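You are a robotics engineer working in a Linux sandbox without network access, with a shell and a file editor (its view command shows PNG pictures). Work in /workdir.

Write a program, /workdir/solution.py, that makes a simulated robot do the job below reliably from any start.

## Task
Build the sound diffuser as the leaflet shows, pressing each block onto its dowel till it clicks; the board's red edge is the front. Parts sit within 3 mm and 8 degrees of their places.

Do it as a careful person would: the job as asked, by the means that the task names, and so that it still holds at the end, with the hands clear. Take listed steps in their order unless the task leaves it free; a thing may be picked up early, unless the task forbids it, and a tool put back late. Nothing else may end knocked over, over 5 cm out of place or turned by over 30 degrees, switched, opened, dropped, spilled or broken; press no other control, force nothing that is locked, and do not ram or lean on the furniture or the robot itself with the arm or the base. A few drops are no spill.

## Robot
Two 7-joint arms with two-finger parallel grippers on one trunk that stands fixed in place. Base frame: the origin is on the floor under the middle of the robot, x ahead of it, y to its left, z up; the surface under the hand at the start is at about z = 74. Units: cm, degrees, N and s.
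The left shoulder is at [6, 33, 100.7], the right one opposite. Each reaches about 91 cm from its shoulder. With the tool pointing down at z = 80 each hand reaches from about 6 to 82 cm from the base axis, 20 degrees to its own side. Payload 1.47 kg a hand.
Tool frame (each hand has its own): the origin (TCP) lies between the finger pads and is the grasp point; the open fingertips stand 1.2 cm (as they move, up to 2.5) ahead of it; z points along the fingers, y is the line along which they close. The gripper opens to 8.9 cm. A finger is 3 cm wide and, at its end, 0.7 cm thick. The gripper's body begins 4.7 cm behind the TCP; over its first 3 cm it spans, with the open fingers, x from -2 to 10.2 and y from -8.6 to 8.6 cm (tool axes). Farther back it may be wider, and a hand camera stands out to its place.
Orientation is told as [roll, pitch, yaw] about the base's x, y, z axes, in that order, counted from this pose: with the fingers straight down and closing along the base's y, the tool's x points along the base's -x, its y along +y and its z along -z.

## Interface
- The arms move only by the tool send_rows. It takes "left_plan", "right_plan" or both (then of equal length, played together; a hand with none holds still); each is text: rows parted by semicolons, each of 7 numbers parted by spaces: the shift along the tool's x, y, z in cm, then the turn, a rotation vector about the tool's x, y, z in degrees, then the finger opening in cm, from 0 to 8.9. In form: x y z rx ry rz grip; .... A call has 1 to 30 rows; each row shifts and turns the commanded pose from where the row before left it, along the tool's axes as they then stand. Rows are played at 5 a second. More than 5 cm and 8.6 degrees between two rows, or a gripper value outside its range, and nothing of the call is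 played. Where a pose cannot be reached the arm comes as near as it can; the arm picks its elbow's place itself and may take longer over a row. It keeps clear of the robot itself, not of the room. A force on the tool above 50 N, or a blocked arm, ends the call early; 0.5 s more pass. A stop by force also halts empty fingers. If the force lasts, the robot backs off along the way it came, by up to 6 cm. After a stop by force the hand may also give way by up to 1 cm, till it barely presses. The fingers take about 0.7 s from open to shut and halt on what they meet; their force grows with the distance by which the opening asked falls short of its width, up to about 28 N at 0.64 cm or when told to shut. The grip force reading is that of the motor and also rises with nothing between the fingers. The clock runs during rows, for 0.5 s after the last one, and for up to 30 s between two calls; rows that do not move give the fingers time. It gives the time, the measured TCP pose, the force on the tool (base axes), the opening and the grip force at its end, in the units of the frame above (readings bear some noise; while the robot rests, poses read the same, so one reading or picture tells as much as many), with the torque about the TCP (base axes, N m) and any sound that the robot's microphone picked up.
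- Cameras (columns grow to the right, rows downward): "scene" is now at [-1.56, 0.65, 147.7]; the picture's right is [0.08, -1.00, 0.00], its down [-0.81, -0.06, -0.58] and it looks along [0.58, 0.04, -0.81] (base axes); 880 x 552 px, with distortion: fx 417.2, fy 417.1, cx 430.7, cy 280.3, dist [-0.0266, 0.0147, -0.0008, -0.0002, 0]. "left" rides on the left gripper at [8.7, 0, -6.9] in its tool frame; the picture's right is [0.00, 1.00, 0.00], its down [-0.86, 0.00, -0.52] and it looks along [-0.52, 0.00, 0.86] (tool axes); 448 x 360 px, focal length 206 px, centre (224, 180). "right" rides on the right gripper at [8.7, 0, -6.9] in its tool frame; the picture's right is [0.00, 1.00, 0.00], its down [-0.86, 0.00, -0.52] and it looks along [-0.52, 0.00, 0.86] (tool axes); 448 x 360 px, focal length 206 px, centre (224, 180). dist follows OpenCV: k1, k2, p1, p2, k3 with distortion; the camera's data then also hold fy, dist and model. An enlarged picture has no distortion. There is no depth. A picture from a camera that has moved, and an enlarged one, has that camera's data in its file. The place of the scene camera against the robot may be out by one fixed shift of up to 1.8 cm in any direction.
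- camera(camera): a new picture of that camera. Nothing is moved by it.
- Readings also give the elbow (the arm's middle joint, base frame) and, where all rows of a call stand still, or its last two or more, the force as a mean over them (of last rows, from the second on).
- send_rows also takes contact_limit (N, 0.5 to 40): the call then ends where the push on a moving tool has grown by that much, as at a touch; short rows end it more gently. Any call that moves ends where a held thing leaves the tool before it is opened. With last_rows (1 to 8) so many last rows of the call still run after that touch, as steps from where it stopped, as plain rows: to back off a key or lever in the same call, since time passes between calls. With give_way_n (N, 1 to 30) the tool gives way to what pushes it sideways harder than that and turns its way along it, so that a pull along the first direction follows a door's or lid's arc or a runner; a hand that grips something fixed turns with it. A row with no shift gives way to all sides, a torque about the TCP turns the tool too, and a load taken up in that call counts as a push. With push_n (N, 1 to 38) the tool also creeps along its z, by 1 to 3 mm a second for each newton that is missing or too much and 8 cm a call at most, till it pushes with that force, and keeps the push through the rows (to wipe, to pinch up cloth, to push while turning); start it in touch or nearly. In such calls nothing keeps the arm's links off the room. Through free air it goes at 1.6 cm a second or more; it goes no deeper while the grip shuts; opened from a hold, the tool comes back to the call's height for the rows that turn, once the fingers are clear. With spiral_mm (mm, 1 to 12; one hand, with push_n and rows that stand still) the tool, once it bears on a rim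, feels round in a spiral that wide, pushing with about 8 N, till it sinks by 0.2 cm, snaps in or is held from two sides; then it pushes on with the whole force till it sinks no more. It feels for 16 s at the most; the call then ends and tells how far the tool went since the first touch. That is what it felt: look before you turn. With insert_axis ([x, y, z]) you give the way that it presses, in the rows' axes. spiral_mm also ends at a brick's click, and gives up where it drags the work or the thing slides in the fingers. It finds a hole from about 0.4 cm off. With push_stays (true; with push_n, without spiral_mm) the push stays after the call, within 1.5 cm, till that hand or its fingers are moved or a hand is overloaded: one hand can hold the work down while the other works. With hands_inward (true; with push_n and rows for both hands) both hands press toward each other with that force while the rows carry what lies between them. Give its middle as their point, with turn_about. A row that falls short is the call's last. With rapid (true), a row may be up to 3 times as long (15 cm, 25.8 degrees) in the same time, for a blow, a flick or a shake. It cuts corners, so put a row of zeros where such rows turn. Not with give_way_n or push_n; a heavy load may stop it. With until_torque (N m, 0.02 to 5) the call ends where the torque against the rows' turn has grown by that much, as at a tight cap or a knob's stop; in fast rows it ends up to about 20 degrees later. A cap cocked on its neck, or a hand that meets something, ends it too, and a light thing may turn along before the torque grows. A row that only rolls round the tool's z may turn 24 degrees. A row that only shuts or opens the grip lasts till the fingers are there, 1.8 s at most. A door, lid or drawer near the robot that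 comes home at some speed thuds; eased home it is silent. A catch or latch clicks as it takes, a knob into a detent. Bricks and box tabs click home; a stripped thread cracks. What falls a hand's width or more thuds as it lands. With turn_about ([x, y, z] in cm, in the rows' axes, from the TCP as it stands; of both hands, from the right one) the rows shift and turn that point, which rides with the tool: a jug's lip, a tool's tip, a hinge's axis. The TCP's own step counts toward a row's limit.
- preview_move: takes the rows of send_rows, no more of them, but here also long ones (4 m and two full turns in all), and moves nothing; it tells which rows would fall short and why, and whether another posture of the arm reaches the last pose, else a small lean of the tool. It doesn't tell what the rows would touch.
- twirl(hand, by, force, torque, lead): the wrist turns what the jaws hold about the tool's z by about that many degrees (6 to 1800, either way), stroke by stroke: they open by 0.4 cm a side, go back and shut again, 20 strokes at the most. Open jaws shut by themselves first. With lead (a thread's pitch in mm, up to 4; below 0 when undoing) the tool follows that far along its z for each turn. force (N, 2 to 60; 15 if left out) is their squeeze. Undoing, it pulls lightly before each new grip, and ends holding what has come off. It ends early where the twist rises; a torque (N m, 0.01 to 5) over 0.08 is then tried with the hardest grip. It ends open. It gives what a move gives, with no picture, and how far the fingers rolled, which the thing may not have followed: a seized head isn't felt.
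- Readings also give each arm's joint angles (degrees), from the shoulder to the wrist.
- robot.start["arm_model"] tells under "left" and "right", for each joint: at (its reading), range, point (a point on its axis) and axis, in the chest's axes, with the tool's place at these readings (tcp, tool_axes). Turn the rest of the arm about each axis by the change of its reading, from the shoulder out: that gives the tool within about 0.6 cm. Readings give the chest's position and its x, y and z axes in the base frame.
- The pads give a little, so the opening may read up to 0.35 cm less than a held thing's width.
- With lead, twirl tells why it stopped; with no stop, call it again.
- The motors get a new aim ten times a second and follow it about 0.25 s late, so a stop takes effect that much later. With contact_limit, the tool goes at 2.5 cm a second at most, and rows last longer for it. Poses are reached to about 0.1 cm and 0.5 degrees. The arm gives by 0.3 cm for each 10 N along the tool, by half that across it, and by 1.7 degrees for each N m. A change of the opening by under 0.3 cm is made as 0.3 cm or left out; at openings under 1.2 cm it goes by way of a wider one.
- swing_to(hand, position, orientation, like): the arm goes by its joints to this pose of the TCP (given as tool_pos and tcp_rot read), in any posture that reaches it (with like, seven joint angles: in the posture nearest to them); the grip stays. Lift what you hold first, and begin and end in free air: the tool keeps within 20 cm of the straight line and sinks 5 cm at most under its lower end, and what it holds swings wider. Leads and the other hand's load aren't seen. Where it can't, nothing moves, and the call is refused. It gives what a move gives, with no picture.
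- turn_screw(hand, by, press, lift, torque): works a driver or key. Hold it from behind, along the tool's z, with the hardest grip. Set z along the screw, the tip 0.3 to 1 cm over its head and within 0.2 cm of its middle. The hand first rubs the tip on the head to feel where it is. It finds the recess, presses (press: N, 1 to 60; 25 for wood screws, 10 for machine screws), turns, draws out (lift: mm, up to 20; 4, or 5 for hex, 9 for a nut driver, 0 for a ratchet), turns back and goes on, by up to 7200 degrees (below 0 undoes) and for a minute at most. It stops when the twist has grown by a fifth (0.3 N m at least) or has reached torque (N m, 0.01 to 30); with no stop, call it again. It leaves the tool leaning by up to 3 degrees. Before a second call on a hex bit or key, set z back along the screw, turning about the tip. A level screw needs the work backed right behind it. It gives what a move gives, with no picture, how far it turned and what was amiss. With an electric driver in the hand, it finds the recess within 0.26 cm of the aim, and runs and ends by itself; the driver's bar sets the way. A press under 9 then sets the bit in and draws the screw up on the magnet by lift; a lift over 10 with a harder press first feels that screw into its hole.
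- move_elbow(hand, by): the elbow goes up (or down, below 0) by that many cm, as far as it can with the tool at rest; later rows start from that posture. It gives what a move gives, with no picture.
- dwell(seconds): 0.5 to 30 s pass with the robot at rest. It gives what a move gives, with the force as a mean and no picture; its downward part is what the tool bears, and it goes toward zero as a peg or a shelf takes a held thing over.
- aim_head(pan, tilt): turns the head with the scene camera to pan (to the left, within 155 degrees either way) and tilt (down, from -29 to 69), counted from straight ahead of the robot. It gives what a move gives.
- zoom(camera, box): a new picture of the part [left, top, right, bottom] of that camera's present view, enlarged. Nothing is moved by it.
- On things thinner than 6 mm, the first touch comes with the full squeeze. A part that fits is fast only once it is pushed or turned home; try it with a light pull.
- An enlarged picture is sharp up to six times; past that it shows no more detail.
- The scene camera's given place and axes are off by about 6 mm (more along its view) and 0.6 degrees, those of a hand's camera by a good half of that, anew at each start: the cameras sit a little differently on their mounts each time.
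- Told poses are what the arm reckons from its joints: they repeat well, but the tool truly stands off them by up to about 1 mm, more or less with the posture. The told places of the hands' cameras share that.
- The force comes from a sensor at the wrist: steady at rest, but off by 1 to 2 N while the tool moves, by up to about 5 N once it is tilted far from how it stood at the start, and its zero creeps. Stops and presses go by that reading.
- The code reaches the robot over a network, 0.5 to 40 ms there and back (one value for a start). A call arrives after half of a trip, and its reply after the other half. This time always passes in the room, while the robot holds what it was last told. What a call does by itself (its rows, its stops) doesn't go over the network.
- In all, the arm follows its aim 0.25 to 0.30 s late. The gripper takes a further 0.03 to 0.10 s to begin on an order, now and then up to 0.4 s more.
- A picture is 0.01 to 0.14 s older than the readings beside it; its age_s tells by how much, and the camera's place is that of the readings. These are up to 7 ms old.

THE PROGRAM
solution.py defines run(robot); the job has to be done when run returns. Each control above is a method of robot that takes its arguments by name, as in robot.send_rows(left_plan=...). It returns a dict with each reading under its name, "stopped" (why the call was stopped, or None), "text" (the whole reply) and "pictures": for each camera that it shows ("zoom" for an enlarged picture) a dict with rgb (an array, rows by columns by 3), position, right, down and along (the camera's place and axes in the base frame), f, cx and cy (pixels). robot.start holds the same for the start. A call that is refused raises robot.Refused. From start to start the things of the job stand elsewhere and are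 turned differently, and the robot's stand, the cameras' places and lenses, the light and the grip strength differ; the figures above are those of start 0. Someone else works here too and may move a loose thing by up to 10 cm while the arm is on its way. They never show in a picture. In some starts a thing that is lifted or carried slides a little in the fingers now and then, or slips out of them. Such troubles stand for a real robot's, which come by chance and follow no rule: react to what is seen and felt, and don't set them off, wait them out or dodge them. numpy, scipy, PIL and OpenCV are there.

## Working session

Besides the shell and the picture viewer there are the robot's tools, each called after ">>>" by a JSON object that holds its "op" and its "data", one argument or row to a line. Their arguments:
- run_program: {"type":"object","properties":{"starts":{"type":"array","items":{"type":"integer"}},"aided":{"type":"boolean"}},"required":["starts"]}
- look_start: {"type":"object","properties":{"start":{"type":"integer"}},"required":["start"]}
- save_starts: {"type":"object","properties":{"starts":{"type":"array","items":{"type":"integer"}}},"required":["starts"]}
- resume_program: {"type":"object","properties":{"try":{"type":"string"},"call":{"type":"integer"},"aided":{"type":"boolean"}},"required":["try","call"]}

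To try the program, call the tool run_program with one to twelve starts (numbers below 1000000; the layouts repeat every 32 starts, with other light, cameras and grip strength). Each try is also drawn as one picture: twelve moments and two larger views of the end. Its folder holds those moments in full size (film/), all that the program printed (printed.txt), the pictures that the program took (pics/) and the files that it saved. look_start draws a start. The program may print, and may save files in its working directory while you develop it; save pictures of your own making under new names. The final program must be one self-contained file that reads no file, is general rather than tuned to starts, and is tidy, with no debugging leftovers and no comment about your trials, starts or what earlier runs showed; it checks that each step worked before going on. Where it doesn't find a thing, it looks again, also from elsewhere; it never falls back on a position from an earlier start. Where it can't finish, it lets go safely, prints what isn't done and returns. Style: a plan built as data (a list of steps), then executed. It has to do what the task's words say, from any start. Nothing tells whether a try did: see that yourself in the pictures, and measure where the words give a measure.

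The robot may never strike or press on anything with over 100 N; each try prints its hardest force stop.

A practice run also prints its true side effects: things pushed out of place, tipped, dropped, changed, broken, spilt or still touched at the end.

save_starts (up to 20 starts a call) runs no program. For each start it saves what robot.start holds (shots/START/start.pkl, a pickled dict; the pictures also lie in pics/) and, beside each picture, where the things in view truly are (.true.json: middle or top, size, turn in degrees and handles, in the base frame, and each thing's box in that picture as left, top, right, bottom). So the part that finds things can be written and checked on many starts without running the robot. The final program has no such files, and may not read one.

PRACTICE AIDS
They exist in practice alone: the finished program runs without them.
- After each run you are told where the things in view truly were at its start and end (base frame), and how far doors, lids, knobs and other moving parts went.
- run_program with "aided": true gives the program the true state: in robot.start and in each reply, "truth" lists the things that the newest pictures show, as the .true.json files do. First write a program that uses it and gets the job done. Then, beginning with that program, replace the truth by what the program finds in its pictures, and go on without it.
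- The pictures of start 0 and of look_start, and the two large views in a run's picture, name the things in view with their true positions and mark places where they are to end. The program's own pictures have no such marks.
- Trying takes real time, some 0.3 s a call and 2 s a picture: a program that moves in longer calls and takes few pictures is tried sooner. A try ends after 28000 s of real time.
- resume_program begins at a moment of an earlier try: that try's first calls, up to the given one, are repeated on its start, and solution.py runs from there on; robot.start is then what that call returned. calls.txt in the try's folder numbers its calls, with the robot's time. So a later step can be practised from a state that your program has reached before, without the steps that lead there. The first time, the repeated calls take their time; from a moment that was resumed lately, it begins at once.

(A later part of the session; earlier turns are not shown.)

```bash
cd /workdir; cat dev/plan.py dev/scene.py
```

```text
# ---------------------------------------------------------------- choosing grasps, places and ways

HOVER, LEAD_IN = 7.0, 3.5
QUARTERS = [frame(rotation=turn(0, 0, angle)) for angle in (0, 90, 180, 270)]
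SEAT_TILTS = (0, 12, -12, 24, -24, 35, -35, 45, -45)
SEAT_DEPTHS = {2.9: 0.0, 2.0: 0.15, 1.5: 0.5}  # how deep the fingers take a block, and what that costs


@dataclass
class Move:
    """One block carried by one arm. hold and approach are poses of the tool in the block's frame."""
    arm: Arm
    block: Block
    hold: np.ndarray
    approach: np.ndarray
    width: float
    opening: float
    cost: float
    goal: np.ndarray = None
    cell: tuple = None
    caution: float = 1.0

    @property
    def can_stand(self):
        """Whether the hand stays above the table when the block stands on its hole."""
        return self.hold[2, 2] < -0.2 and abs(self.hold[2, 1]) < 0.4


def pinch(top, width, tilt, depth, offset=0.0):
    """The tool closing along y on a body whose top is so high over its middle; tilt raises the camera."""
    rotation, slant = turn(0, tilt, 0) @ TOOL_DOWN, np.sin(np.radians(tilt))
    tip = np.array([offset - 1.4 * slant, 0, top - depth + 1.5 * abs(slant)])
    return frame(tip - fingertip(width) * rotation[:, 2], rotation)


def raised(poses, height):
    result = np.array(poses)
    result[..., 2, 3] += height
    return result


def appraise(arm, terrain, poses, gap, hover=HOVER):
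    """What it costs to bring the hand down to each pose; infinite where it cannot be done."""
    cost = np.full(len(poses), np.inf)
    fingers, housing = hand_points(round(gap, 1))
    left = np.flatnonzero(np.linalg.norm(poses[:, :3, 3] - arm.chain.shoulder, axis=1) < 92)
    finger_room = terrain.room(spread_out(poses[left], fingers))
    housing_room = terrain.room(spread_out(raised(poses[left], -0.6), housing))
    free = (finger_room > 0) & (housing_room >= 0.5)
    if free.any():
        left = left[free]
        joints, low = arm.chain.solve(poses[left])
        above, high = arm.chain.solve(raised(poses[left], hover), joints)
        clear = terrain.overlap(raised_points(arm.chain.link_points(joints), -1.0), MARGINS[-1]) <= 0
        price = 0.2 / finger_room[free] + 0.7 / housing_room[free] + np.maximum(strain(joints), strain(above))
        cost[left] = np.where(low & high & clear & (np.abs(joints - above).max(1) < 60), price, np.inf)
    return cost


def raised_points(points, height):
    return points + np.multiply.outer(height, UP)[..., None, :]


def upright_frames(block):
    """The block's four frames that have z up, each with its half sizes along x, y and z."""
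    half, z = block_shape(block.colour)[0].half, np.round(block.up @ block.pose[:3, :3])
    x = np.roll(np.abs(z), 1)
    frames = [frame(rotation=np.stack([x, np.cross(z, x), z], 1)) @ quarter for quarter in QUARTERS]
    return [(local, half @ np.abs(local[:3, :3])) for local in frames]


def carrying_grasps(block, leans):
    """Ways to take a block off its rest, as (hold, approach, width, spare opening, cost)."""
    grasps = []
    for local, (long, wide, high) in upright_frames(block):
        if wide > 3.8:
            continue
        offsets = (0, -0.45 * (long - 2), 0.45 * (long - 2)) if long > 3 else (0,)
        deepest = min(2 * high - 0.8, 3.2)
        depths = {deepest, min(deepest, 2.1), 1.3} if block.perched else {deepest}
        for tilt, offset, lean, spare, depth in itertools.product(range(-60, 61, 15), offsets, leans, (1.7, 1.0), depths):
            tool = pinch(high, 2 * wide, tilt, depth - abs(lean) / 22, offset)
            if Box(frame(), np.array([long, wide, high])).distance(apply(tool, hand_points(4.0)[1])).min() < 0.5:
                continue
            cost = (abs(tilt) / 120 + abs(offset) / 5 + abs(lean) / 8 + (1.7 - spare) + 0.5 * (deepest - depth)
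                    + 0.5 * (abs(2 * wide - BLOCK_WIDTH) > 0.1))
            grasps.append((local @ tool, local @ frame(rotation=turn(lean, 0, 0)) @ tool, 2 * wide,
                           spare + abs(lean) / 20, cost))
    return grasps


class Planner:
    """Chooses the next move of a block, given the scene as it is known."""

    def __init__(self, scene, caution=1.0, foreseen=None):
        self.scene, self.caution, self.foreseen = scene, caution, foreseen
        self.terrains = {}

    def terrain(self, without=None):
        if without not in self.terrains:
            self.terrains[without] = self.scene.terrain(without, self.caution, self.foreseen)
        return self.terrains[without]

    def doubt(self, block, count):
        """After failures, chance leads to other ways than the one that failed."""
        return self.scene.chance.random(count) * min(block.failures, 3) * 0.6

    def seatings(self, colour, cell):
        """The best pose of the tool that seats a block, with its cost, for each arm, tilt and depth."""
        place, length = self.scene.board @ seat(cell, colour), BLOCK_LENGTH[colour]
        kinds = [(tilt, depth) for tilt in SEAT_TILTS for depth in SEAT_DEPTHS if depth < length - 0.7]
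        poses = np.array([place @ quarter @ pinch(length / 2, BLOCK_WIDTH, *kind) for kind in kinds for quarter in QUARTERS])
        found = {}
        for arm in self.scene.arms:
            costs = appraise(arm, self.terrain(), poses, BLOCK_WIDTH + 1, length + 1.5).reshape(-1, 4)
            for (tilt, depth), cost, choice in zip(kinds, costs, poses.reshape(-1, 4, 4, 4)):
                if cost.min() < np.inf:
                    found[arm, tilt, depth] = (cost.min() + abs(tilt) / 30 + SEAT_DEPTHS[depth], choice[cost.argmin()])
        limit = min((cost for cost, _ in found.values()), default=0) + 1.0 / self.caution
        return {kind: found[kind] for kind in found if found[kind][0] < limit}

    def insertion(self, block, cell, seatings, terrain):
        """The best way to take an upright block straight to its dowel, or None."""
        moves = []
        for arm, spare in itertools.product(self.scene.arms, (1.7, 1.0)):
            options = [(quarter @ pinch(block.length / 2, BLOCK_WIDTH, tilt, depth), *seatings[arm, tilt, depth])
                       for user, tilt, depth in seatings if user is arm for quarter in QUARTERS]
            if options:
                holds = np.array([hold for hold, _, _ in options])
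                costs = appraise(arm, terrain, block.pose @ holds, BLOCK_WIDTH + spare) + self.doubt(block, len(holds))
                moves += [Move(arm, block, hold, hold, BLOCK_WIDTH, BLOCK_WIDTH + spare, cost + price + 1.7 - spare,
                               tool @ inverse(hold), cell, self.caution)
                          for cost, (hold, price, tool) in zip(costs, options) if cost < np.inf]
        return min(moves, key=lambda move: move.cost, default=None)

    def pickups(self, block, leans=(0,)):
        """The ways to take a block that can be done, the best first."""
        grasps, moves = carrying_grasps(block, leans), []
        for opening in sorted({min(width + spare, 8.9) for _, _, width, spare, _ in grasps}):
            alike = [grasp for grasp in grasps if min(grasp[2] + grasp[3], 8.9) == opening]
            poses = block.pose @ np.array([approach for _, approach, *_ in alike])
            for arm in self.scene.arms:
                costs = appraise(arm, self.terrain(block), poses, opening) + self.doubt(block, len(poses))
                if block.perched:
                    costs += appraise(arm, self.terrain(block), frame(LEAD_IN * block.up) @ poses, opening)
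                moves += [Move(arm, block, hold, approach, width, opening, cost + price)
                          for cost, (hold, approach, width, _, price) in zip(costs, alike) if cost < np.inf]
        return sorted(moves, key=lambda move: move.cost)

    def spots(self, move, takers, avoid):
        """Free places on the table, each with a cost, that the arm and one of the takers reach."""
        terrain = self.terrain(move.block)
        xy = GRID_XY[::6, ::6].reshape(-1, 2)
        free = on_grid(depth_inside(terrain.heights == 0), xy)
        reach = np.linalg.norm(xy - move.arm.chain.shoulder[:2], axis=1)
        handy = np.min([np.abs(np.linalg.norm(xy - arm.chain.shoulder[:2], axis=1) - 52) for arm in takers], 0)
        cost = (0.2 * np.maximum(11 - free, 0) + 0.015 * np.linalg.norm(xy - move.block.centre[:2], axis=1)
                + 0.1 * np.maximum(handy - 8, 0) + 0.1 * np.maximum(np.abs(reach - 55) - 12, 0))
        good = (free > 4.8) & (on_grid(self.scene.top, xy) > 6) & (handy < 17) & (reach > 34) & (reach < 80)
        for place in avoid:
            good &= np.linalg.norm(xy - place[:2], axis=1) > 14
        chosen = []
        for k in np.flatnonzero(good)[np.argsort(cost[good])]:
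            if len(chosen) < 20 and all(np.linalg.norm(xy[k] - other) > 4 for other, _ in chosen):
                chosen.append((xy[k], cost[k]))
        return chosen

    def rests(self, move, lying, takers, avoid):
        """The move with goals on the table: the best one for each way that the block may be turned."""
        colour, spots = move.block.colour, self.spots(move, takers, avoid)
        if not spots:
            return []
        turns = np.array([resting_pose(colour, (0, 0), yaw, lying) @ quarter
                          for yaw in range(0, 360, 30) for quarter in QUARTERS[:4 if lying else 1]])
        upward = (turns @ move.hold)[:, 2]
        turns = turns[(upward[:, 2] < -0.2) & (np.abs(upward[:, 1]) < 0.4)]
        if not len(turns):
            return []
        goals = np.concatenate([frame((*xy, 0)) @ turns for xy, _ in spots])
        tools, terrain = goals @ move.hold, self.terrain(move.block)
        costs = appraise(move.arm, terrain, tools, min(move.width + 1.5, 8.9)) + 2 * (1 + tools[:, 2, 2])
        costs += np.repeat([cost for _, cost in spots], len(turns)) + self.doubt(move.block, len(costs))
        costs[terrain.overlap(spread_out(raised(goals, 0.4), skin(block_shape(colour), 2.0)), 1.0) > 0] = np.inf
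        best = costs.reshape(len(spots), -1).argmin(0) * len(turns) + np.arange(len(turns))
        return [dataclasses.replace(move, goal=goals[k], cell=None, cost=move.cost + costs[k], caution=self.caution)
                for k in best if costs[k] < np.inf]

    def relocations(self, block, lying, takers=None, avoid=(), leans=(0,)):
        """Moves that leave the block standing or lying at a handy place, the best first."""
        moves, tried, fruitful = [], [], 0
        for pickup in self.pickups(block, leans):
            if fruitful < 4 and not any(pickup.arm is arm and np.allclose(pickup.hold, hold) for arm, hold in tried):
                tried.append((pickup.arm, pickup.hold))
                if lying or pickup.can_stand:
                    found = self.rests(pickup, lying, takers or [pickup.arm], avoid)
                    moves += found
                    fruitful += bool(found)
        return sorted(moves, key=lambda move: move.cost)

    def staging(self, block, cell, seatings):
        """The best way to stand a block where it can be taken to its dowel, or None."""
        takers = list(dict.fromkeys(arm for arm, _, _ in seatings))
        return with_sequel(self.relocations(block, False, takers),
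                           lambda later: self.insertion(later, cell, seatings, self.terrain(block)))

    def fetching(self, block, avoid=()):
        """A move that stands the block at a free and handy place, or lays it so that it can be stood; or None."""
        def standing(later):
            self.terrains[later] = self.terrain(block)
            return next(iter(self.relocations(later, False)), None)

        move = next(iter(self.relocations(block, False, avoid=avoid)), None)
        for leans in ((0,), (12, -12, 22, -22)):
            move = move or with_sequel(self.relocations(block, True, avoid=avoid, leans=leans), standing)
        return move

    def next_move(self, colour, cell):
        """The next move toward filling the cell, or None. Perched blocks are brought to the table first."""
        for block in self.scene.blocks:
            if block.perched:
                return self.fetching(block)
        seatings = self.seatings(colour, cell)
        blocks = sorted((block for block in self.scene.blocks if block.colour == colour),
                        key=lambda block: (block.failures, block.centre[0]))
        if not seatings:
            return None
        direct = [self.insertion(block, cell, seatings, self.terrain(block)) for block in blocks if block.upright]
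        if any(direct):
            return min(filter(None, direct), key=lambda move: move.cost + move.block.failures)
        stagings = (self.staging(block, cell, seatings) for block in blocks)
        fetchings = (self.fetching(block) for block in blocks if not block.upright)
        return next(filter(None, itertools.chain(stagings, fetchings)), None)

    def clearing(self, colour, cell):
        """A move that takes another block away from those of this colour or from the cell, or None."""
        places = [block.centre for block in self.scene.blocks if block.colour == colour]
        places = places if self.seatings(colour, cell) else [(self.scene.board @ seat(cell, colour))[:3, 3]]
        near = [(min(np.linalg.norm(block.centre - place) for place in places), block) for block in self.scene.blocks]
        blocks = [block for distance, block in sorted(near, key=lambda pair: pair[0]) if 0 < distance < 20]
        return next(filter(None, (self.fetching(block, places) for block in blocks)), None)


def with_sequel(moves, sequel):
    """Of the first few moves after which the work can go on, the cheapest with its sequel; or None."""
    rated = []
    for move in moves[:24]:
        following = len(rated) < 4 and sequel(Block(move.block.colour, move.goal))
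        if following:
            rated.append((move.cost + following.cost, move))
    return min(rated, key=lambda pair: pair[0])[1] if rated else None


def viewpoints(arm, terrain, target, distance):
    """Poses of the tool from which its camera looks at the target, the easiest first."""
    outward = heading(target - arm.chain.shoulder)
    sight = arm.mount[:3, :3] @ unit(np.array([0, -0.2, 1]))
    poses = []
    for tilt, spin in itertools.product((-15, 0, 15, 30, 45), range(0, 360, 30)):
        rotation = turn(0, 0, outward) @ turn(0, -tilt, 0) @ turn(0, 0, spin) @ TOOL_DOWN
        poses.append(frame(target - rotation @ (arm.mount[:3, 3] + distance * sight), rotation))
    poses = np.array([pose for pose in poses if (pose[:3, :3] @ sight)[2] < -0.6])
    costs = appraise(arm, terrain, raised(poses, -3.0), arm.grip, 4.0)
    return [poses[k] for k in np.argsort(costs) if costs[k] < 2.5]


def far_apart(poses, count, distance):
    """The first of the poses, and those that lie farthest from the ones chosen before."""
    chosen = poses[:1]
    while len(chosen) < min(count, len(poses)):
        chosen.append(max(poses, key=lambda pose: min(distance(pose, other) for other in chosen)))
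    return chosen


def outer_points(arm):
    """Points on the hand and on what it holds, in the tool's frame."""
    points = list(hand_points(round(arm.gap, 1)))
    if arm.held:
        points.append(apply(inverse(arm.held.hold), skin(block_shape(arm.held.block.colour), 1.5)))
    return np.vstack(points)


def above(arm, terrain, pose, least):
    """The pose raised by at least so much, and so far that the hand is well clear of everything."""
    needed = terrain.overlap(apply(pose, outer_points(arm)), MARGINS[-1])
    return raised(pose, max(least, needed))


def route(arm, terrain, goal):
    """Postures by which the arm swings to the goal clear of everything, or None."""
    chain, points = arm.chain, outer_points(arm)

    def ladder(pose, joints):
        inward = unit((chain.shoulder - pose[:3, 3]) * (1, 1, 0))
        far = np.linalg.norm((chain.shoulder - pose[:3, 3])[:2]) > 60
        poses = np.array([shifted(pose, height * (UP + 0.4 * far * inward)) for height in (5, 11, 18, 26)])
        postures, reached = chain.solve(poses, [joints] * len(poses))
        return [[]] + [[posture] for posture in postures[reached]]

    def clear(postures):
        path = np.vstack([np.linspace(a, b, int(np.abs(b - a).max() / 1.5) + 2) for a, b in itertools.pairwise(postures)])
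        poses = chain.forward(path)[0]
        from_ends = np.min([np.linalg.norm(poses[:, :2, 3] - poses[k, :2, 3], axis=1) for k in (0, -1)], 0)
        lowered = raised(poses, -np.minimum(0.3 * from_ends, 2.5))
        return (terrain.overlap(spread_out(lowered, points), 1.0).max() <= 0
                and terrain.overlap(chain.link_points(path), 1.0).max() <= 0)

    for near in (None, [arm.joints]):
        (end,), (reached,) = chain.solve(goal[None], near)
        if reached:
            ups, downs = ladder(arm.pose, arm.joints), ladder(goal, end)
            for i, j in sorted(itertools.product(range(len(ups)), range(len(downs))), key=sum):
                postures = [arm.joints, *ups[i], *downs[j], end]
                if clear(postures):
                    return [posture for a, b in itertools.pairwise(postures) for posture in short_swings(chain, a, b)]
    return None


def short_swings(chain, start, end):
    """The swing cut into pieces that keep near their straight lines."""
    path = chain.forward(np.linspace(start, end, 9))[0][:, :3, 3]
    stray = np.linalg.norm(path - np.linspace(path[0], path[-1], 9), axis=1).max()
    if stray < 12 and path[:, 2].min() > path[[0, -1], 2].min() - 3 and np.abs(end - start).max() < 150:
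        return [end]
    return short_swings(chain, start, (start + end) / 2) + short_swings(chain, (start + end) / 2, end)


# ---------------------------------------------------------------- what is known of the scene

HEAD_AIMS = ((0, 44), (15, 54), (-15, 54), (0, 54))
TABLE_HALVES = [Box.between((27, low, TABLE), (90, high, TABLE + 4)) for low, high in ((-8, 68), (-68, 8))]


def levelled(pose):
    return frame((*pose[:2, 3], TABLE), turn(0, 0, heading(pose[:3, 0])))


class Scene:
    """The board, the blocks and whatever else is on the table, as last seen."""

    def __init__(self, robot):
        self.robot = robot
        self.head = Camera(robot, "scene")
        self.arms = [Arm(robot, side) for side in ("left", "right")]
        self.chance = np.random.default_rng(0)
        self.board, self.leaflet, self.top = None, None, None
        self.pattern, self.placed, self.blocks = {}, {}, []
        self.views, self.mistaken = [], []
        self.fixtures = self.clutter = np.zeros(GRID_SHAPE, np.float32)

    def board_boxes(self, placed=None):
        if self.board is None:
            return []
        return moved([PLATE] + RIM + seated_boxes(placed or self.placed), self.board)

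    def loose_boxes(self, without=None):
        return [box for block in self.blocks if block is not without for box in block.boxes()]

    def boxes(self, without=None):
        return self.board_boxes() + self.loose_boxes(without) + [self.leaflet] * bool(self.leaflet)

    def terrain(self, without=None, caution=1.0, foreseen=None):
        """foreseen stands in for the placed blocks; with less caution, unknown things count as lower."""
        dowels = [] if self.board is None else moved(DOWELS, self.board)
        return Terrain(np.maximum(self.fixtures, caution * self.clutter),
                       self.board_boxes(foreseen) + dowels + self.loose_boxes(without))

    def wanted(self, colour):
        """How many blocks of the colour are still to be placed."""
        return sum(self.pattern[cell] == colour for cell in self.pattern if cell not in self.placed)

    def missing(self, colour):
        return self.wanted(colour) - sum(block.colour == colour for block in self.blocks)

    def nearest_arms(self, place):
        return sorted(self.arms, key=lambda arm: np.linalg.norm(arm.chain.shoulder - place))

    def sight(self, camera, view, colour):
        """The view, its pixels of the colour, and those of them that belong to nothing known."""
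        alike = [box for block in self.blocks if block.colour == colour for box in block.boxes()]
        alike += moved(seated_boxes({cell: colour for cell in self.placed if self.placed[cell] == colour}), self.board)
        painted = paint_masks(view, camera.grey)[colour]
        return view, painted, opened(painted & ~silhouettes(view, alike + [self.leaflet] + view.blockers, 0.25), 3)

    def persist(self, look):
        """Takes a look; where it fails, turns the head and looks again."""
        for pan, tilt in HEAD_AIMS:
            try:
                return look()
            except Trouble:
                self.robot.aim_head(pan=pan, tilt=tilt)
        return look()

    def overview(self):
        view = self.head.whole()
        self.head.grey = table_colour(view)
        return view, paint_masks(view, self.head.grey)

    def find_board(self, known=None):
        """Finds the board with the head's camera, and from it how that camera sits.

        known is the board's pose as the hands' cameras have measured it.
        """
        view, masks = self.overview()
        rough = spot_board(view, masks, self.placed)
        view = self.head.close_up(surroundings([PLATE.moved(rough)], 3))
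        seen, share, _ = fit_board([view], rough, self.placed, (2, 2, 2, 1, 1, 4), (1.5, 1, 0.6, 0.4, 0.25, 0.15, 0.15))
        if share < 0.5:
            raise Trouble("the board is not to be seen")
        true = levelled(seen if known is None else known)
        if apart(true, seen)[0] > 3.5 or apart(true, seen)[1] > 3:
            raise Trouble("the cameras do not agree on the board's place")
        self.head.fix = inverse(view.told) @ true @ inverse(seen) @ view.pose
        self.board = true
        log(f"board {true[:3, 3]} share {share:.2f} headfix {self.head.fix[:3, 3]} {apart(self.head.fix, frame())[1]:.2f}")  #D

    def read_leaflet(self):
        view, masks = self.overview()
        corners = find_leaflet(view, masks)
        if corners is not None:
            view = self.head.close_up(on_plane(view, corners + 0.25 * (corners - corners.mean(0)), TABLE))
            corners = find_leaflet(view, paint_masks(view, self.head.grey))
        pattern = corners is not None and read_pattern(view, self.head.grey, corners)
        if not pattern:
            raise Trouble("the leaflet cannot be read")
        self.pattern, self.leaflet = pattern, leaflet_box(view, corners)
        log("pattern", " ".join("".join(pattern.get((i, j), ".")[0] for i in range(5)) for j in (3, 2, 1, 0)), self.leaflet.pose[:3, 3], self.leaflet.half * 2)  #D

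    def survey(self):
        """Brings everything up to date with the head's camera."""
        whole, masks = self.overview()
        self.views = [self.head.close_up(half.corners()) for half in TABLE_HALVES]
        self.track_board(self.views, whole, masks)
        self.track_blocks(self.views)
        if self.top is None:
            self.top = table_top(whole, masks, self.boxes())
        self.fixtures = np.maximum(leaflet_heights(self.leaflet), wall_heights(self.top))
        self.clutter = clutter_heights(whole, masks, self.boxes(), self.top)
        log_scene(self)  #D

    def track_board(self, views, whole, masks):
        for search in (False, True):
            start = spot_board(whole, masks, self.placed) if search else self.board
            pose, share, _ = fit_board(views, start, self.placed, (1, 1, 0, 0, 0, 4), (1, 0.6, 0.35, 0.2), self.loose_boxes())
            log(f"  track board share {share:.2f} moved {np.round(apart(pose, self.board), 2)}")  #D
            if share > (0.45 if search else 0.6):
                distance, angle = apart(pose, self.board)
                self.board = pose if distance > 0.4 or angle > 1.5 else self.board
                return
        raise Trouble("the board is not to be seen")

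    def track_blocks(self, views):
        """Keeps the blocks that are still in place or out of sight, and adds those that are new."""
        masks = [paint_masks(view, self.head.grey) for view in views]
        kept, unseen = [], []
        for block in self.blocks:
            others = self.boxes(block)
            shown, painted, k = max((*paint_cover(view, masks[k], block, others), k) for k, view in enumerate(views))
            if shown < 0.3:
                unseen.append(block)
            elif painted > 0.7:
                pose, share, _ = fit_body([views[k]], block_shape(block.colour), block.pose, (0.6, 0.6, 0, 0, 0, 6),
                                          (0.8, 0.4, 0.25), others)
                block.pose = pose if share > 0.6 and shown > 0.6 else block.pose
                kept.append(block)
        self.blocks = kept
        found = [pair for view, mask in zip(views, masks) for pair in spot_blocks(view, mask, self.boxes())]
        for _, block in sorted(found, key=lambda pair: -pair[0]):
            on_table = self.top is None or on_grid(self.top, block.centre) > -8
            trusted = all(np.linalg.norm(block.centre - place) > 1 for place in self.mistaken)
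            if on_table and trusted and self.has_place_for(block):
                self.blocks.append(block)
        for block in unseen:
            if self.has_place_for(block):
                self.blocks.append(block)

    def has_place_for(self, block):
        return self.missing(block.colour) > 0 and all(box.distance(block.centre) > 1 for box in self.loose_boxes())

    def examine(self, camera, block, weight):
        """Takes a close look at how a block rests and where its hole is."""
        view, others = camera.close_up(surroundings(block.boxes(), 2)), self.boxes(block)
        if not block.certainty and not block.failures:
            found = spot_blocks(view, paint_masks(view, camera.grey), others, [block.colour])
            near = [other for _, other in found if np.linalg.norm(other.centre - block.centre) < 2.5]
            block.pose = near[0].pose if near else block.pose
        judge_hole(view, block, others, weight)
```

```bash
cd /workdir; cat dev/act.py
```

```text
# ---------------------------------------------------------------- actions

SLIDES = list(itertools.product((0, -0.9, 0.9), (0, 0.9, 1.8, -0.9), (0, -14, 14)))
SEARCH_SPOTS = [np.array([x, y, TABLE]) for x in (72, 46) for y in (15, 45, -15, -45)]


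def rise(arm, terrain, least=0.0):
    """Lifts the hand straight up until it is clear of everything."""
    height = above(arm, terrain, arm.aim, least)[2, 3] - arm.aim[2, 3]
    if height > 0.05:
        arm.glide(raised(arm.aim, min(height + 0.3, 16)))


def travel(arm, terrain, goal):
    rise(arm, terrain)
    postures = route(arm, terrain, goal)
    if postures is None:
        raise Trouble(f"the {arm.name} arm has no free way")
    for posture in postures[:-1]:
        arm.swing(arm.chain.forward(posture[None])[0][0], posture)
    arm.swing(goal, postures[-1])


def parking(arm):
    side = np.sign(arm.chain.shoulder[1])
    return frame(arm.chain.shoulder + (26, 18 * side, 10), turn(0, 0, 180 + 35 * side) @ TOOL_DOWN)


def park(scene, but=None, lift=0.0):
    """Takes the hands up and aside, out of the head's view of the table."""
    for arm in scene.arms:
        if arm is not but and apart(arm.pose, parking(arm))[0] > 1:
            terrain = scene.terrain(caution=0.7)
            rise(arm, terrain, lift)
            travel(arm, terrain, parking(arm))


def take_stock(scene, board=None):
    """Learns the whole scene anew; board is its pose where a hand's camera has measured it."""
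    def look():
        scene.find_board(board)
        scene.read_leaflet()
        scene.blocks, scene.top = [], None
        scene.survey()

    park(scene)
    scene.persist(look)


def sight_board(scene, arm, views, reaches):
    """Measures the board in a hand's pictures; the first one is whole, in case it must be searched."""
    others = scene.loose_boxes() + (moved(block_shape(arm.held.block.colour), arm.held.block.pose) if arm.held else [])
    for search in (False, True):
        start = scene.board
        if search:
            start = spot_board(views[0], paint_masks(views[0], arm.grey), scene.placed, scene.board[:2, 3], 14)
        pose, share, count = fit_board(views, start, scene.placed, (1, 1, 0.1, 0.1, 0.1, 3), reaches, others)
        log(f"  sight board share {share:.2f} n {count} moved {(inverse(scene.board) @ pose)[:3, 3]} {apart(pose, scene.board)[1]:.2f}")  #D
        if share > (0.45 if search else 0.52) and count > 40:
            return pose
    raise Trouble("the hand's camera does not find the board")


def calibrate(scene, arm):
    """Finds how the hand's camera sits, from views of the board taken from several sides."""
    park(scene, but=arm)
    terrain = scene.terrain()
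    chosen = far_apart(viewpoints(arm, terrain, scene.board[:3, 3] + 2 * UP, 25), 5, lambda a, b: apart(a, b)[1])
    if not chosen:
        raise Trouble(f"the {arm.name} hand has no view of the board")
    arm.fix, views = np.eye(4), []
    for pose in sorted(chosen, key=lambda pose: arm.chain.solve(pose[None])[0][0, 6]):
        travel(arm, terrain, pose)
        arm.rest()
        if not views:
            view = arm.whole()
            arm.grey = table_colour(view)
            start = spot_board(view, paint_masks(view, arm.grey), scene.placed, scene.board[:2, 3], 14)
            start = fit_board([view], start, scene.placed, (1, 1, 1, 0, 0, 4), (1.2, 0.7, 0.4, 0.25))[0]
        views.append(arm.close_up(surroundings([PLATE.moved(start)], 1.5)))

    def model(x):
        return [(view.told @ nudged(frame(), x[:6]), nudged(start, x[6:])) for view in views]

    sightings = [(view, RIM + seated_boxes(scene.placed), [PLATE.moved(start)] + scene.loose_boxes()) for view in views]
    x, share, _ = fit_edges(sightings, model, (0.4, 0.4, 0.4, 0.4, 0.4, 0.4, 1, 1, 1, 0.1, 0.1, 3),
                            (1.2, 0.9, 0.6, 0.4, 0.25, 0.15, 0.12))
    log(f"calib {arm.name} {x[:6]} board {nudged(start, x[6:])[:3, 3]} yaw {heading(nudged(start, x[6:])[:3, 0]):.2f} share {share:.2f}")  #D
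    if share < 0.6:
        raise Trouble(f"the {arm.name} hand's views of the board do not agree")
    arm.fix = nudged(frame(), x[:6])
    take_stock(scene, nudged(start, x[6:]))


def take(scene, move):
    """Looks at the block from close by, grips it and lifts it."""
    arm, block = move.arm, move.block
    park(scene, but=arm)
    terrain = scene.terrain(caution=move.caution)
    arm.set_grip(move.opening)
    entry = shifted(block.pose @ move.approach, LEAD_IN * block.up)
    travel(arm, terrain, above(arm, terrain, entry, HOVER - LEAD_IN))
    sight_block(scene, arm, block)
    goal = block.pose @ move.approach
    entry = shifted(goal, LEAD_IN * block.up)
    arm.glide(raised(entry, arm.aim[2, 3] - entry[2, 3]))
    if not arm.glide(entry, goal, step=0.5, contact_limit=5) and apart(arm.pose, goal)[0] > 0.4:
        raise Trouble(f"the fingers met something on the way to the {block.colour} block")
    arm.set_grip(0)
    if not -0.5 < arm.gap - move.width < 1.3:
        raise Trouble(f"the fingers missed the {block.colour} block")
    if not arm.glide(raised(arm.aim, 1.5), step=0.5, contact_limit=8):
        raise Trouble(f"the {block.colour} block does not come up")
    scene.blocks.remove(block)
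    arm.held = move
    arm.glide(raised(arm.aim, 1.5))
    check_grip(arm)


def sight_block(scene, arm, block):
    """Measures a block from the hand above it."""
    view, others, planned = arm.close_up(surroundings(block.boxes(), 2.5)), scene.boxes(block), block.pose
    pose, share, count = fit_body([view], block_shape(block.colour), block.pose, (1, 1, 0.1, 0.3, 0.3, 8),
                                  (1.0, 0.6, 0.35, 0.2, 0.12), others)
    log(f"  sight block share {share:.2f} n {count} moved {pose[:3, 3] - block.centre} {apart(pose, block.pose)[1]:.1f}")  #D
    if share < (0.5 if block.failures else 0.7) or count < 15:
        scene.blocks.remove(block)
        scene.mistaken.append(block.centre)
        raise Trouble(f"the {block.colour} block is not where it was")
    block.pose = pose
    judge_hole(view, block, others, 3)
    if apart(block.pose, planned)[1] > 20:
        raise Trouble(f"the {block.colour} block's hole is at its other end")


def check_grip(arm):
    if abs(arm.gap - arm.held.width) > 0.5:
        raise Trouble(f"the {arm.held.block.colour} block is not square between the fingers")


def sight_hold(arm, view):
    """Measures how the block sits between the fingers; a slide counts only where the picture shows it well."""
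    check_grip(arm)
    move, colour = arm.held, arm.held.block.colour
    expected, masks = inverse(move.hold), paint_masks(view, arm.grey)
    best, held = 0.0, expected
    for across, along, angle in SLIDES:
        start = nudged(expected, np.array([across, 0, along, 0, angle, 0]))
        x, share, count = fit_edges([(view, block_shape(colour), ())],
                                    lambda x, start=start: [(view.pose, arm.pose @ nudged(start, x))],
                                    (0.4, 0.1, 0.4, 0.5, 4, 0.5), (0.6, 0.35, 0.2, 0.12, 0.1), 0.35)
        found = nudged(start, x)
        painted = paint_cover(view, masks, Block(colour, arm.pose @ found), ())[1]
        distance, turned = apart(found, expected)
        rating = share + 0.5 * painted - 0.06 * distance - 0.008 * turned
        shown = share > 0.45 if distance < 0.5 and turned < 4 else share > 0.65 and painted > 0.5 and count > 25
        if shown and rating > best:
            best, held = rating, found
            dbg = (share, count, painted)  #D
        if best > 1.2:
            break
    dump("hold", colour, arm.name, arm.pose, arm.gap, expected, held, best)  #D
    log(f"  sight hold share {dbg[0] if best else 0:.2f} n {dbg[1] if best else 0} moved {held[:3, 3] - expected[:3, 3]} {Rotation.from_matrix(held[:3, :3] @ expected[:3, :3].T).as_rotvec(degrees=True)} paint {dbg[2] if best else 0:.2f}")  #D
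    move.hold, move.block.pose = inverse(held), arm.pose @ held


def hold_view(arm):
    return arm.close_up(surroundings(moved(block_shape(arm.held.block.colour), arm.pose @ inverse(arm.held.hold)), 1.5))


def let_go(arm, spare):
    arm.set_grip(arm.held.width + spare)
    arm.held = None


def set_down(scene, move):
    """Carries the block to its place on the table and lets go once the table bears it."""
    arm, terrain = move.arm, scene.terrain(caution=move.caution)
    travel(arm, terrain, above(arm, terrain, move.goal @ move.hold, 2.5))
    sight_hold(arm, hold_view(arm))
    goal = move.goal @ move.hold
    if appraise(arm, terrain, goal[None], move.width + 1, 2.5)[0] == np.inf:
        raise Trouble(f"the {move.block.colour} block has shifted in the fingers")
    arm.glide(raised(goal, arm.aim[2, 3] - goal[2, 3]))
    if arm.glide(raised(goal, 0.5), step=0.5, contact_limit=5):
        arm.glide(raised(goal, -0.5), step=0.12, contact_limit=2.5)
    check_grip(arm)
    log(f"  set down at {arm.pose[:3, 3] - goal[:3, 3]} F {arm.force}")  #D
    if arm.pose[2, 3] > goal[2, 3] + 0.5:
        raise Trouble("something is in the way on the table")
    let_go(arm, 1.5)
    move.block.pose = move.goal
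    scene.blocks.append(move.block)
    rise(arm, scene.terrain(caution=move.caution))


def bearing(arm, pose, force, point):
    """The pose to command so that the tool stays at this pose while it presses straight down at the point."""
    return nudged(pose, -arm.chain.give(arm.joints, force * UP, point))


def coax(arm, seated, foot):
    """Circles under a light push until the block slips past the edge that it stands on."""
    height = arm.pose[2, 3] - seated[2, 3]
    middle = raised(seated, height)
    for radius in (0.06, 0.12, 0.19, 0.27):
        ring = [shifted(middle, turn(0, 0, angle) @ (radius, 0, 0)) for angle in range(0, 360, 45)]
        arm.glide(*(bearing(arm, pose, 4.5, foot + height * UP) for pose in ring + [middle]))
        log(f"   coax r {radius} at {arm.pose[:3, 3] - seated[:3, 3]} F {arm.force}")  #D
        if arm.pose[2, 3] < middle[2, 3] - 0.18:
            return True
    return False


def lower_onto_dowel(arm, seated, foot, entry):
    """Lowers the block between its neighbours and over the dowel; tells whether it reached the board."""
    dowel = DOWEL_TOP - PLATE_TOP
    heights = np.concatenate([np.arange(entry + 0.3, entry - 0.5, -0.15), np.arange(entry - 0.6, dowel + 0.3, -0.45),
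                              np.arange(min(dowel + 0.2, entry - 0.6), -0.35, -0.15)])
    for _ in range(6):
        below = heights[heights < arm.aim[2, 3] - seated[2, 3]]
        arm.glide(*(raised(seated, height) for height in below), contact_limit=3.5)
        check_grip(arm)
        log(f"   lowered to {arm.pose[:3, 3] - seated[:3, 3]} entry {entry:.1f} F {arm.force} T {arm.torque} {str(arm.stopped)[:50]}")  #D
        if arm.pose[2, 3] < seated[2, 3] + 0.25:
            return True
        if not coax(arm, seated, foot):
            return False
        seated = shifted(seated, (arm.pose[:3, 3] - seated[:3, 3]) * (1, 1, 0))
    return False


def push(arm, point, forces):
    """Presses straight down at the point, harder and harder, until it clicks; then eases off."""
    clicks, contact = arm.clicks, arm.pose
    for force in forces:
        contact = raised(contact, min(arm.pose[2, 3] - contact[2, 3], 0))
        arrived = arm.glide(bearing(arm, contact, force, point), step=0.4, still=1)
        log(f"   push {force} at {arm.pose[:3, 3] - contact[:3, 3]} z {arm.pose[2, 3]:.2f} F {arm.force} clicks {arm.clicks - clicks}")  #D
        if arm.clicks > clicks or not arrived:
            break
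    arm.glide(raised(contact, min(arm.pose[2, 3] - contact[2, 3], 0) + 0.05), step=0.8)


def insert(scene, move):
    """Sets the block on its dowel and presses it until it clicks."""
    arm, block, cell = move.arm, move.block, move.cell
    place, terrain, clicks = inverse(scene.board) @ move.goal, scene.terrain(caution=move.caution), arm.clicks
    entry = max([DOWEL_TOP - PLATE_TOP] + [BLOCK_LENGTH[colour] for other, colour in scene.placed.items()
                                           if np.abs(np.subtract(other, cell)).max() == 1])
    travel(arm, terrain, above(arm, terrain, move.goal @ move.hold, entry + 2))
    for _ in range(3):
        for _ in range(3):
            expected, before = scene.board @ place @ move.hold, scene.board
            arm.rest()
            views = [arm.whole(), hold_view(arm)]
            sight_hold(arm, views[1])
            scene.board = sight_board(scene, arm, views, (0.6, 0.35, 0.2, 0.12))
            seated = scene.board @ place @ move.hold
            if apart(seated, expected)[0] > 0.5 or apart(seated, expected)[1] > 3:
                if apart(scene.board, before)[0] > 2 or appraise(arm, scene.terrain(caution=0.4), seated[None], BLOCK_WIDTH + 1, entry)[0] == np.inf:
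                    raise Trouble("the board or the block in the fingers has shifted too far")
            distance, angle = apart(raised(seated, entry + 0.4), arm.pose)
            arm.glide(raised(seated, max(arm.aim[2, 3] - seated[2, 3], entry + 0.4)))
            arm.glide(raised(seated, entry + 0.4), step=0.5, contact_limit=5)
            if distance < 0.3 and angle < 1.5:
                break
        foot = apply(scene.board @ place, (0, 0, -block.length / 2))
        if lower_onto_dowel(arm, seated, foot, entry):
            break
        arm.glide(raised(arm.pose, seated[2, 3] + entry + 1.0 - arm.pose[2, 3]), step=0.8)
    else:
        raise Trouble(f"the {block.colour} block does not go onto its dowel")
    push(arm, foot, (6, 10))
    block.pose = arm.pose @ inverse(move.hold)
    let_go(arm, 1.0)
    if arm.clicks == clicks:
        scene.blocks.append(block)
        press(scene, arm, block)
        scene.blocks.remove(block)
    scene.placed[cell] = block.colour
    rise(arm, scene.terrain(caution=move.caution))


def press(scene, arm, block):
    """Presses a block home with the shut fingertips."""
    top, clicks = apply(block.pose, (0, 0, block.length / 2)), arm.clicks
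    rotation = arm.aim[:3, :3]
    slant = rotation[2, 0]
    tip = np.array([-1.5 * np.clip(slant / 0.06, -1, 1), 0, fingertip(0)])
    contact = frame(top - rotation @ tip, rotation)
    arm.glide(raised(arm.aim, contact[2, 3] + 1.0 - arm.aim[2, 3]), step=1.5)
    arm.set_grip(0)
    arm.glide(raised(contact, 0.6))
    arm.glide(raised(contact, -0.6), step=0.15, contact_limit=3)
    log(f"   tips at {arm.pose[:3, 3] - contact[:3, 3]}")  #D
    push(arm, top, range(12, 47, 4))
    if arm.clicks == clicks:
        raise Trouble(f"the {block.colour} block does not click")


def put_aside(scene, arm):
    """Stands or lays the block that the hand holds on a free part of the table."""
    move = arm.held
    move.width = min((BLOCK_WIDTH, move.block.length), key=lambda width: abs(width - arm.gap))
    sight_hold(arm, hold_view(arm))
    planner = Planner(scene, 0.7)
    moves = [option for lying in (False, True) for option in planner.rests(move, lying, [arm], [arm.pose[:3, 3]])]
    if not moves:
        raise Trouble(f"there is no place to put the {move.block.colour} block")
    arm.held = min(moves, key=lambda option: option.cost - option.goal[2, 2])
    set_down(scene, arm.held)


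def lay_down_by_touch(scene, arm):
    """Lowers a block, however it sits in the fingers, until it touches a free part of the table, and lets go."""
    planner, terrain = Planner(scene, 0.7), scene.terrain(caution=0.7)
    poses = np.array([frame((*xy, TABLE + 3), turn(0, 0, yaw) @ TOOL_DOWN)
                      for xy, _ in planner.spots(arm.held, [arm], ())[:6] for yaw in range(0, 360, 45)])
    if not len(poses):
        raise Trouble("there is no free place on the table")
    goal = poses[(appraise(arm, terrain, poses, 7.0) + 0.3 * scene.chance.random(len(poses))).argmin()]
    travel(arm, terrain, above(arm, terrain, goal, 11))
    arm.glide(goal, step=0.3, contact_limit=4)
    arm.set_grip(arm.gap + 2.5)
    arm.held = None


def recover(scene):
    """Frees the hands and takes them aside, high over whatever may have fallen."""
    for arm in scene.arms:
        if arm.held:
            rise(arm, scene.terrain(caution=0.7), 1.0)
            arm.rest()
            if arm.gap > 2:
                try:
                    put_aside(scene, arm)
                except Trouble as trouble:  #D
                    log("Trouble aside", trouble)  #D
                #F except Trouble:
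                    rise(arm, scene.terrain(caution=0.7), 1.0)
                    arm.rest()
            if arm.held and arm.gap > 2:
                lay_down_by_touch(scene, arm)
            arm.held = None
        elif arm.grip < arm.gap - 1:
            arm.set_grip(arm.gap + 1)
    park(scene, lift=8)


def look_round(scene):
    park(scene)
    scene.persist(scene.survey)
    for block in scene.blocks:
        if not block.examined:
            scene.examine(scene.head, block, 1)
            block.examined = True


def wary_terrain(scene, place, colour):
    """The terrain, with room for a block that may lie anyhow about the place."""
    heights = scene.terrain().heights
    top = heights[np.linalg.norm(GRID_XY - place[:2], axis=2) < 7].max(initial=0) + min(BLOCK_LENGTH[colour], 6) + 1
    return Terrain(heights, [Box.between((*(place[:2] - 7), TABLE), (*(place[:2] + 7), TABLE + min(top, 18)))])


def look_by_hand(scene, colour, place, count):
    """Takes a hand's camera to up to so many sides of a place, and yields its arm at each."""
    terrain = wary_terrain(scene, place, colour)
    for arm in scene.nearest_arms(place):
        options = viewpoints(arm, terrain, np.array([*place[:2], TABLE + 5]), 31)
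        if options:
            park(scene, but=arm)
            eye = arm.mount[:3, 3]
            for pose in far_apart(options, count, lambda a, b: np.linalg.norm(apply(a, eye) - apply(b, eye))):
                travel(arm, terrain, pose)
                yield arm
            rise(arm, terrain, 5)
            return


def measure_stray(scene, colour, place):
    """Looks at a patch of the colour from several sides, and notes the block that it turns out to be."""
    region = frame(place) @ frame((0, 0, 2))
    sights = [scene.sight(arm, arm.close_up(apply(region, 10 * CORNERS)), colour)
              for arm in look_by_hand(scene, colour, place, 3)]
    middle = stray_middle(sights, place) if sights else None
    log(f"  stray? {colour} at {place} views {len(sights)} middle {middle}")  #D
    if middle is not None:
        known = scene.boxes()
        block = fit_stray(sights, colour, middle, known, Terrain(0, known).heights, scene.chance)
        if block:
            for view, _, _ in sights:
                judge_hole(view, block, known, 1)
            scene.blocks.append(block)


def search(scene, colour):
    """Looks for a block that the survey has missed: in the head's views, on the board, then all over the table."""
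    spots = [scene.board[:3, 3]] + ([] if any(block.colour == colour for block in scene.blocks) else SEARCH_SPOTS)
    glances = ((arm, arm.whole()) for spot in spots for arm in look_by_hand(scene, colour, spot, 1))
    for camera, view in itertools.chain(((scene.head, view) for view in scene.views), glances):
        places = stray_places(view, scene.sight(camera, view, colour)[2])
        for place in [place for place in places if on_grid(scene.top, place) > -2][:2]:
            count = len(scene.blocks)
            measure_stray(scene, colour, place)
            if len(scene.blocks) > count:
                return


def inspect_hole(scene, block):
    """Shows one end of a block to a hand's camera."""
    terrain = scene.terrain()
    for arm in scene.nearest_arms(block.centre):
        for pose in viewpoints(arm, terrain, block.centre, 24):
            if abs(unit((pose @ arm.mount)[:3, 3] - block.centre) @ block.pose[:3, 2]) > 0.55:
                park(scene, but=arm)
                travel(arm, terrain, pose)
                scene.examine(arm, block, 3)
                return


def carry_out(scene, move):
    log_move(move)  #D
    try:
        for action in (take, insert if move.cell else set_down):
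            action(scene, move)
    except Trouble:
        move.block.failures += 1
        raise


def fill_cell(scene, colour, cell):
    checkpoint(scene)  #D
    look_round(scene)
    if scene.missing(colour):
        search(scene, colour)
    for block in scene.blocks:
        if block.colour == colour and not block.certainty and not block.perched:
            inspect_hole(scene, block)
    for _ in range(6):
        move = None
        for caution in (1.0, 0.4):
            move = move or Planner(scene, caution).next_move(colour, cell)
        move = move or Planner(scene, 0.4).clearing(colour, cell)
        if not move:
            raise Trouble(f"no {colour} block can be brought to its dowel")
        carry_out(scene, move)
        if cell in scene.placed:
            return
    raise Trouble(f"no {colour} block has reached its dowel")


def check_work(scene):
    """Makes sure that each cell which the head can see shows the leaflet's colour."""
    look_round(scene)
    view = scene.head.close_up(surroundings(scene.board_boxes(), 2))
    masks = paint_masks(view, scene.head.grey)
    for cell, colour in scene.pattern.items():
        others = moved(seated_boxes({key: scene.pattern[key] for key in scene.pattern if key != cell}), scene.board)
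        shown, painted = paint_cover(view, masks, Block(colour, scene.board @ seat(cell, colour)), others)
        log(f"  check {cell} {colour} {shown:.2f} {painted:.2f}")  #D
        if shown > 0.3 and painted < 0.3:
            raise Trouble(f"column {cell[0] + 1}, row {cell[1] + 1} does not show a {colour} block")


# ---------------------------------------------------------------- the plan

@dataclass
class Step:
    words: str
    action: object
    arguments: tuple = ()
    attempts: int = 4


def preparation(scene):
    return [Step("find the board and read the leaflet", take_stock),
            *(Step(f"calibrate the {arm.name} hand's camera", calibrate, (arm,)) for arm in scene.arms)]


def assembly(scene):
    """The leaflet's order is from the shortest blocks to the tallest; of each kind the farthest goes first."""
    steps = []
    for colour in BLOCK_LENGTH:
        cells = [cell for cell in scene.pattern if scene.pattern[cell] == colour and cell not in scene.placed]
        for cell in sorted(cells, key=lambda cell: -(scene.board @ seat(cell, colour))[0, 3]):
            steps.append(Step(f"press a {colour} block on in column {cell[0] + 1}, row {cell[1] + 1} from the front",
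                              fill_cell, (colour, cell), 7))
    return steps + [Step("take the hands clear and compare the work with the leaflet", check_work)]


def execute(scene, steps):
    """Does the steps in their order, and gives back those that are left undone."""
    for index, step in enumerate(steps):
        log(f"== {step.words}")  #D
        for attempt in range(step.attempts):
            try:
                if attempt:
                    recover(scene)
                step.action(scene, *step.arguments)
                break
            except Exception as trouble:
                log_error(trouble)  #D
                print(f"Trouble with '{step.words}': {trouble}.")
        else:
            return steps[index:]
    return []


def run(robot):
    scene = Scene(robot)
    restore(scene)  #D
    undone = execute(scene, preparation(scene)) or execute(scene, assembly(scene))
    if undone:
        undone += execute(scene, [Step("let go and take the hands clear", recover)])
    for step in undone:
        print(f"Not done: {step.words}.")
    finish(scene)  #D
```

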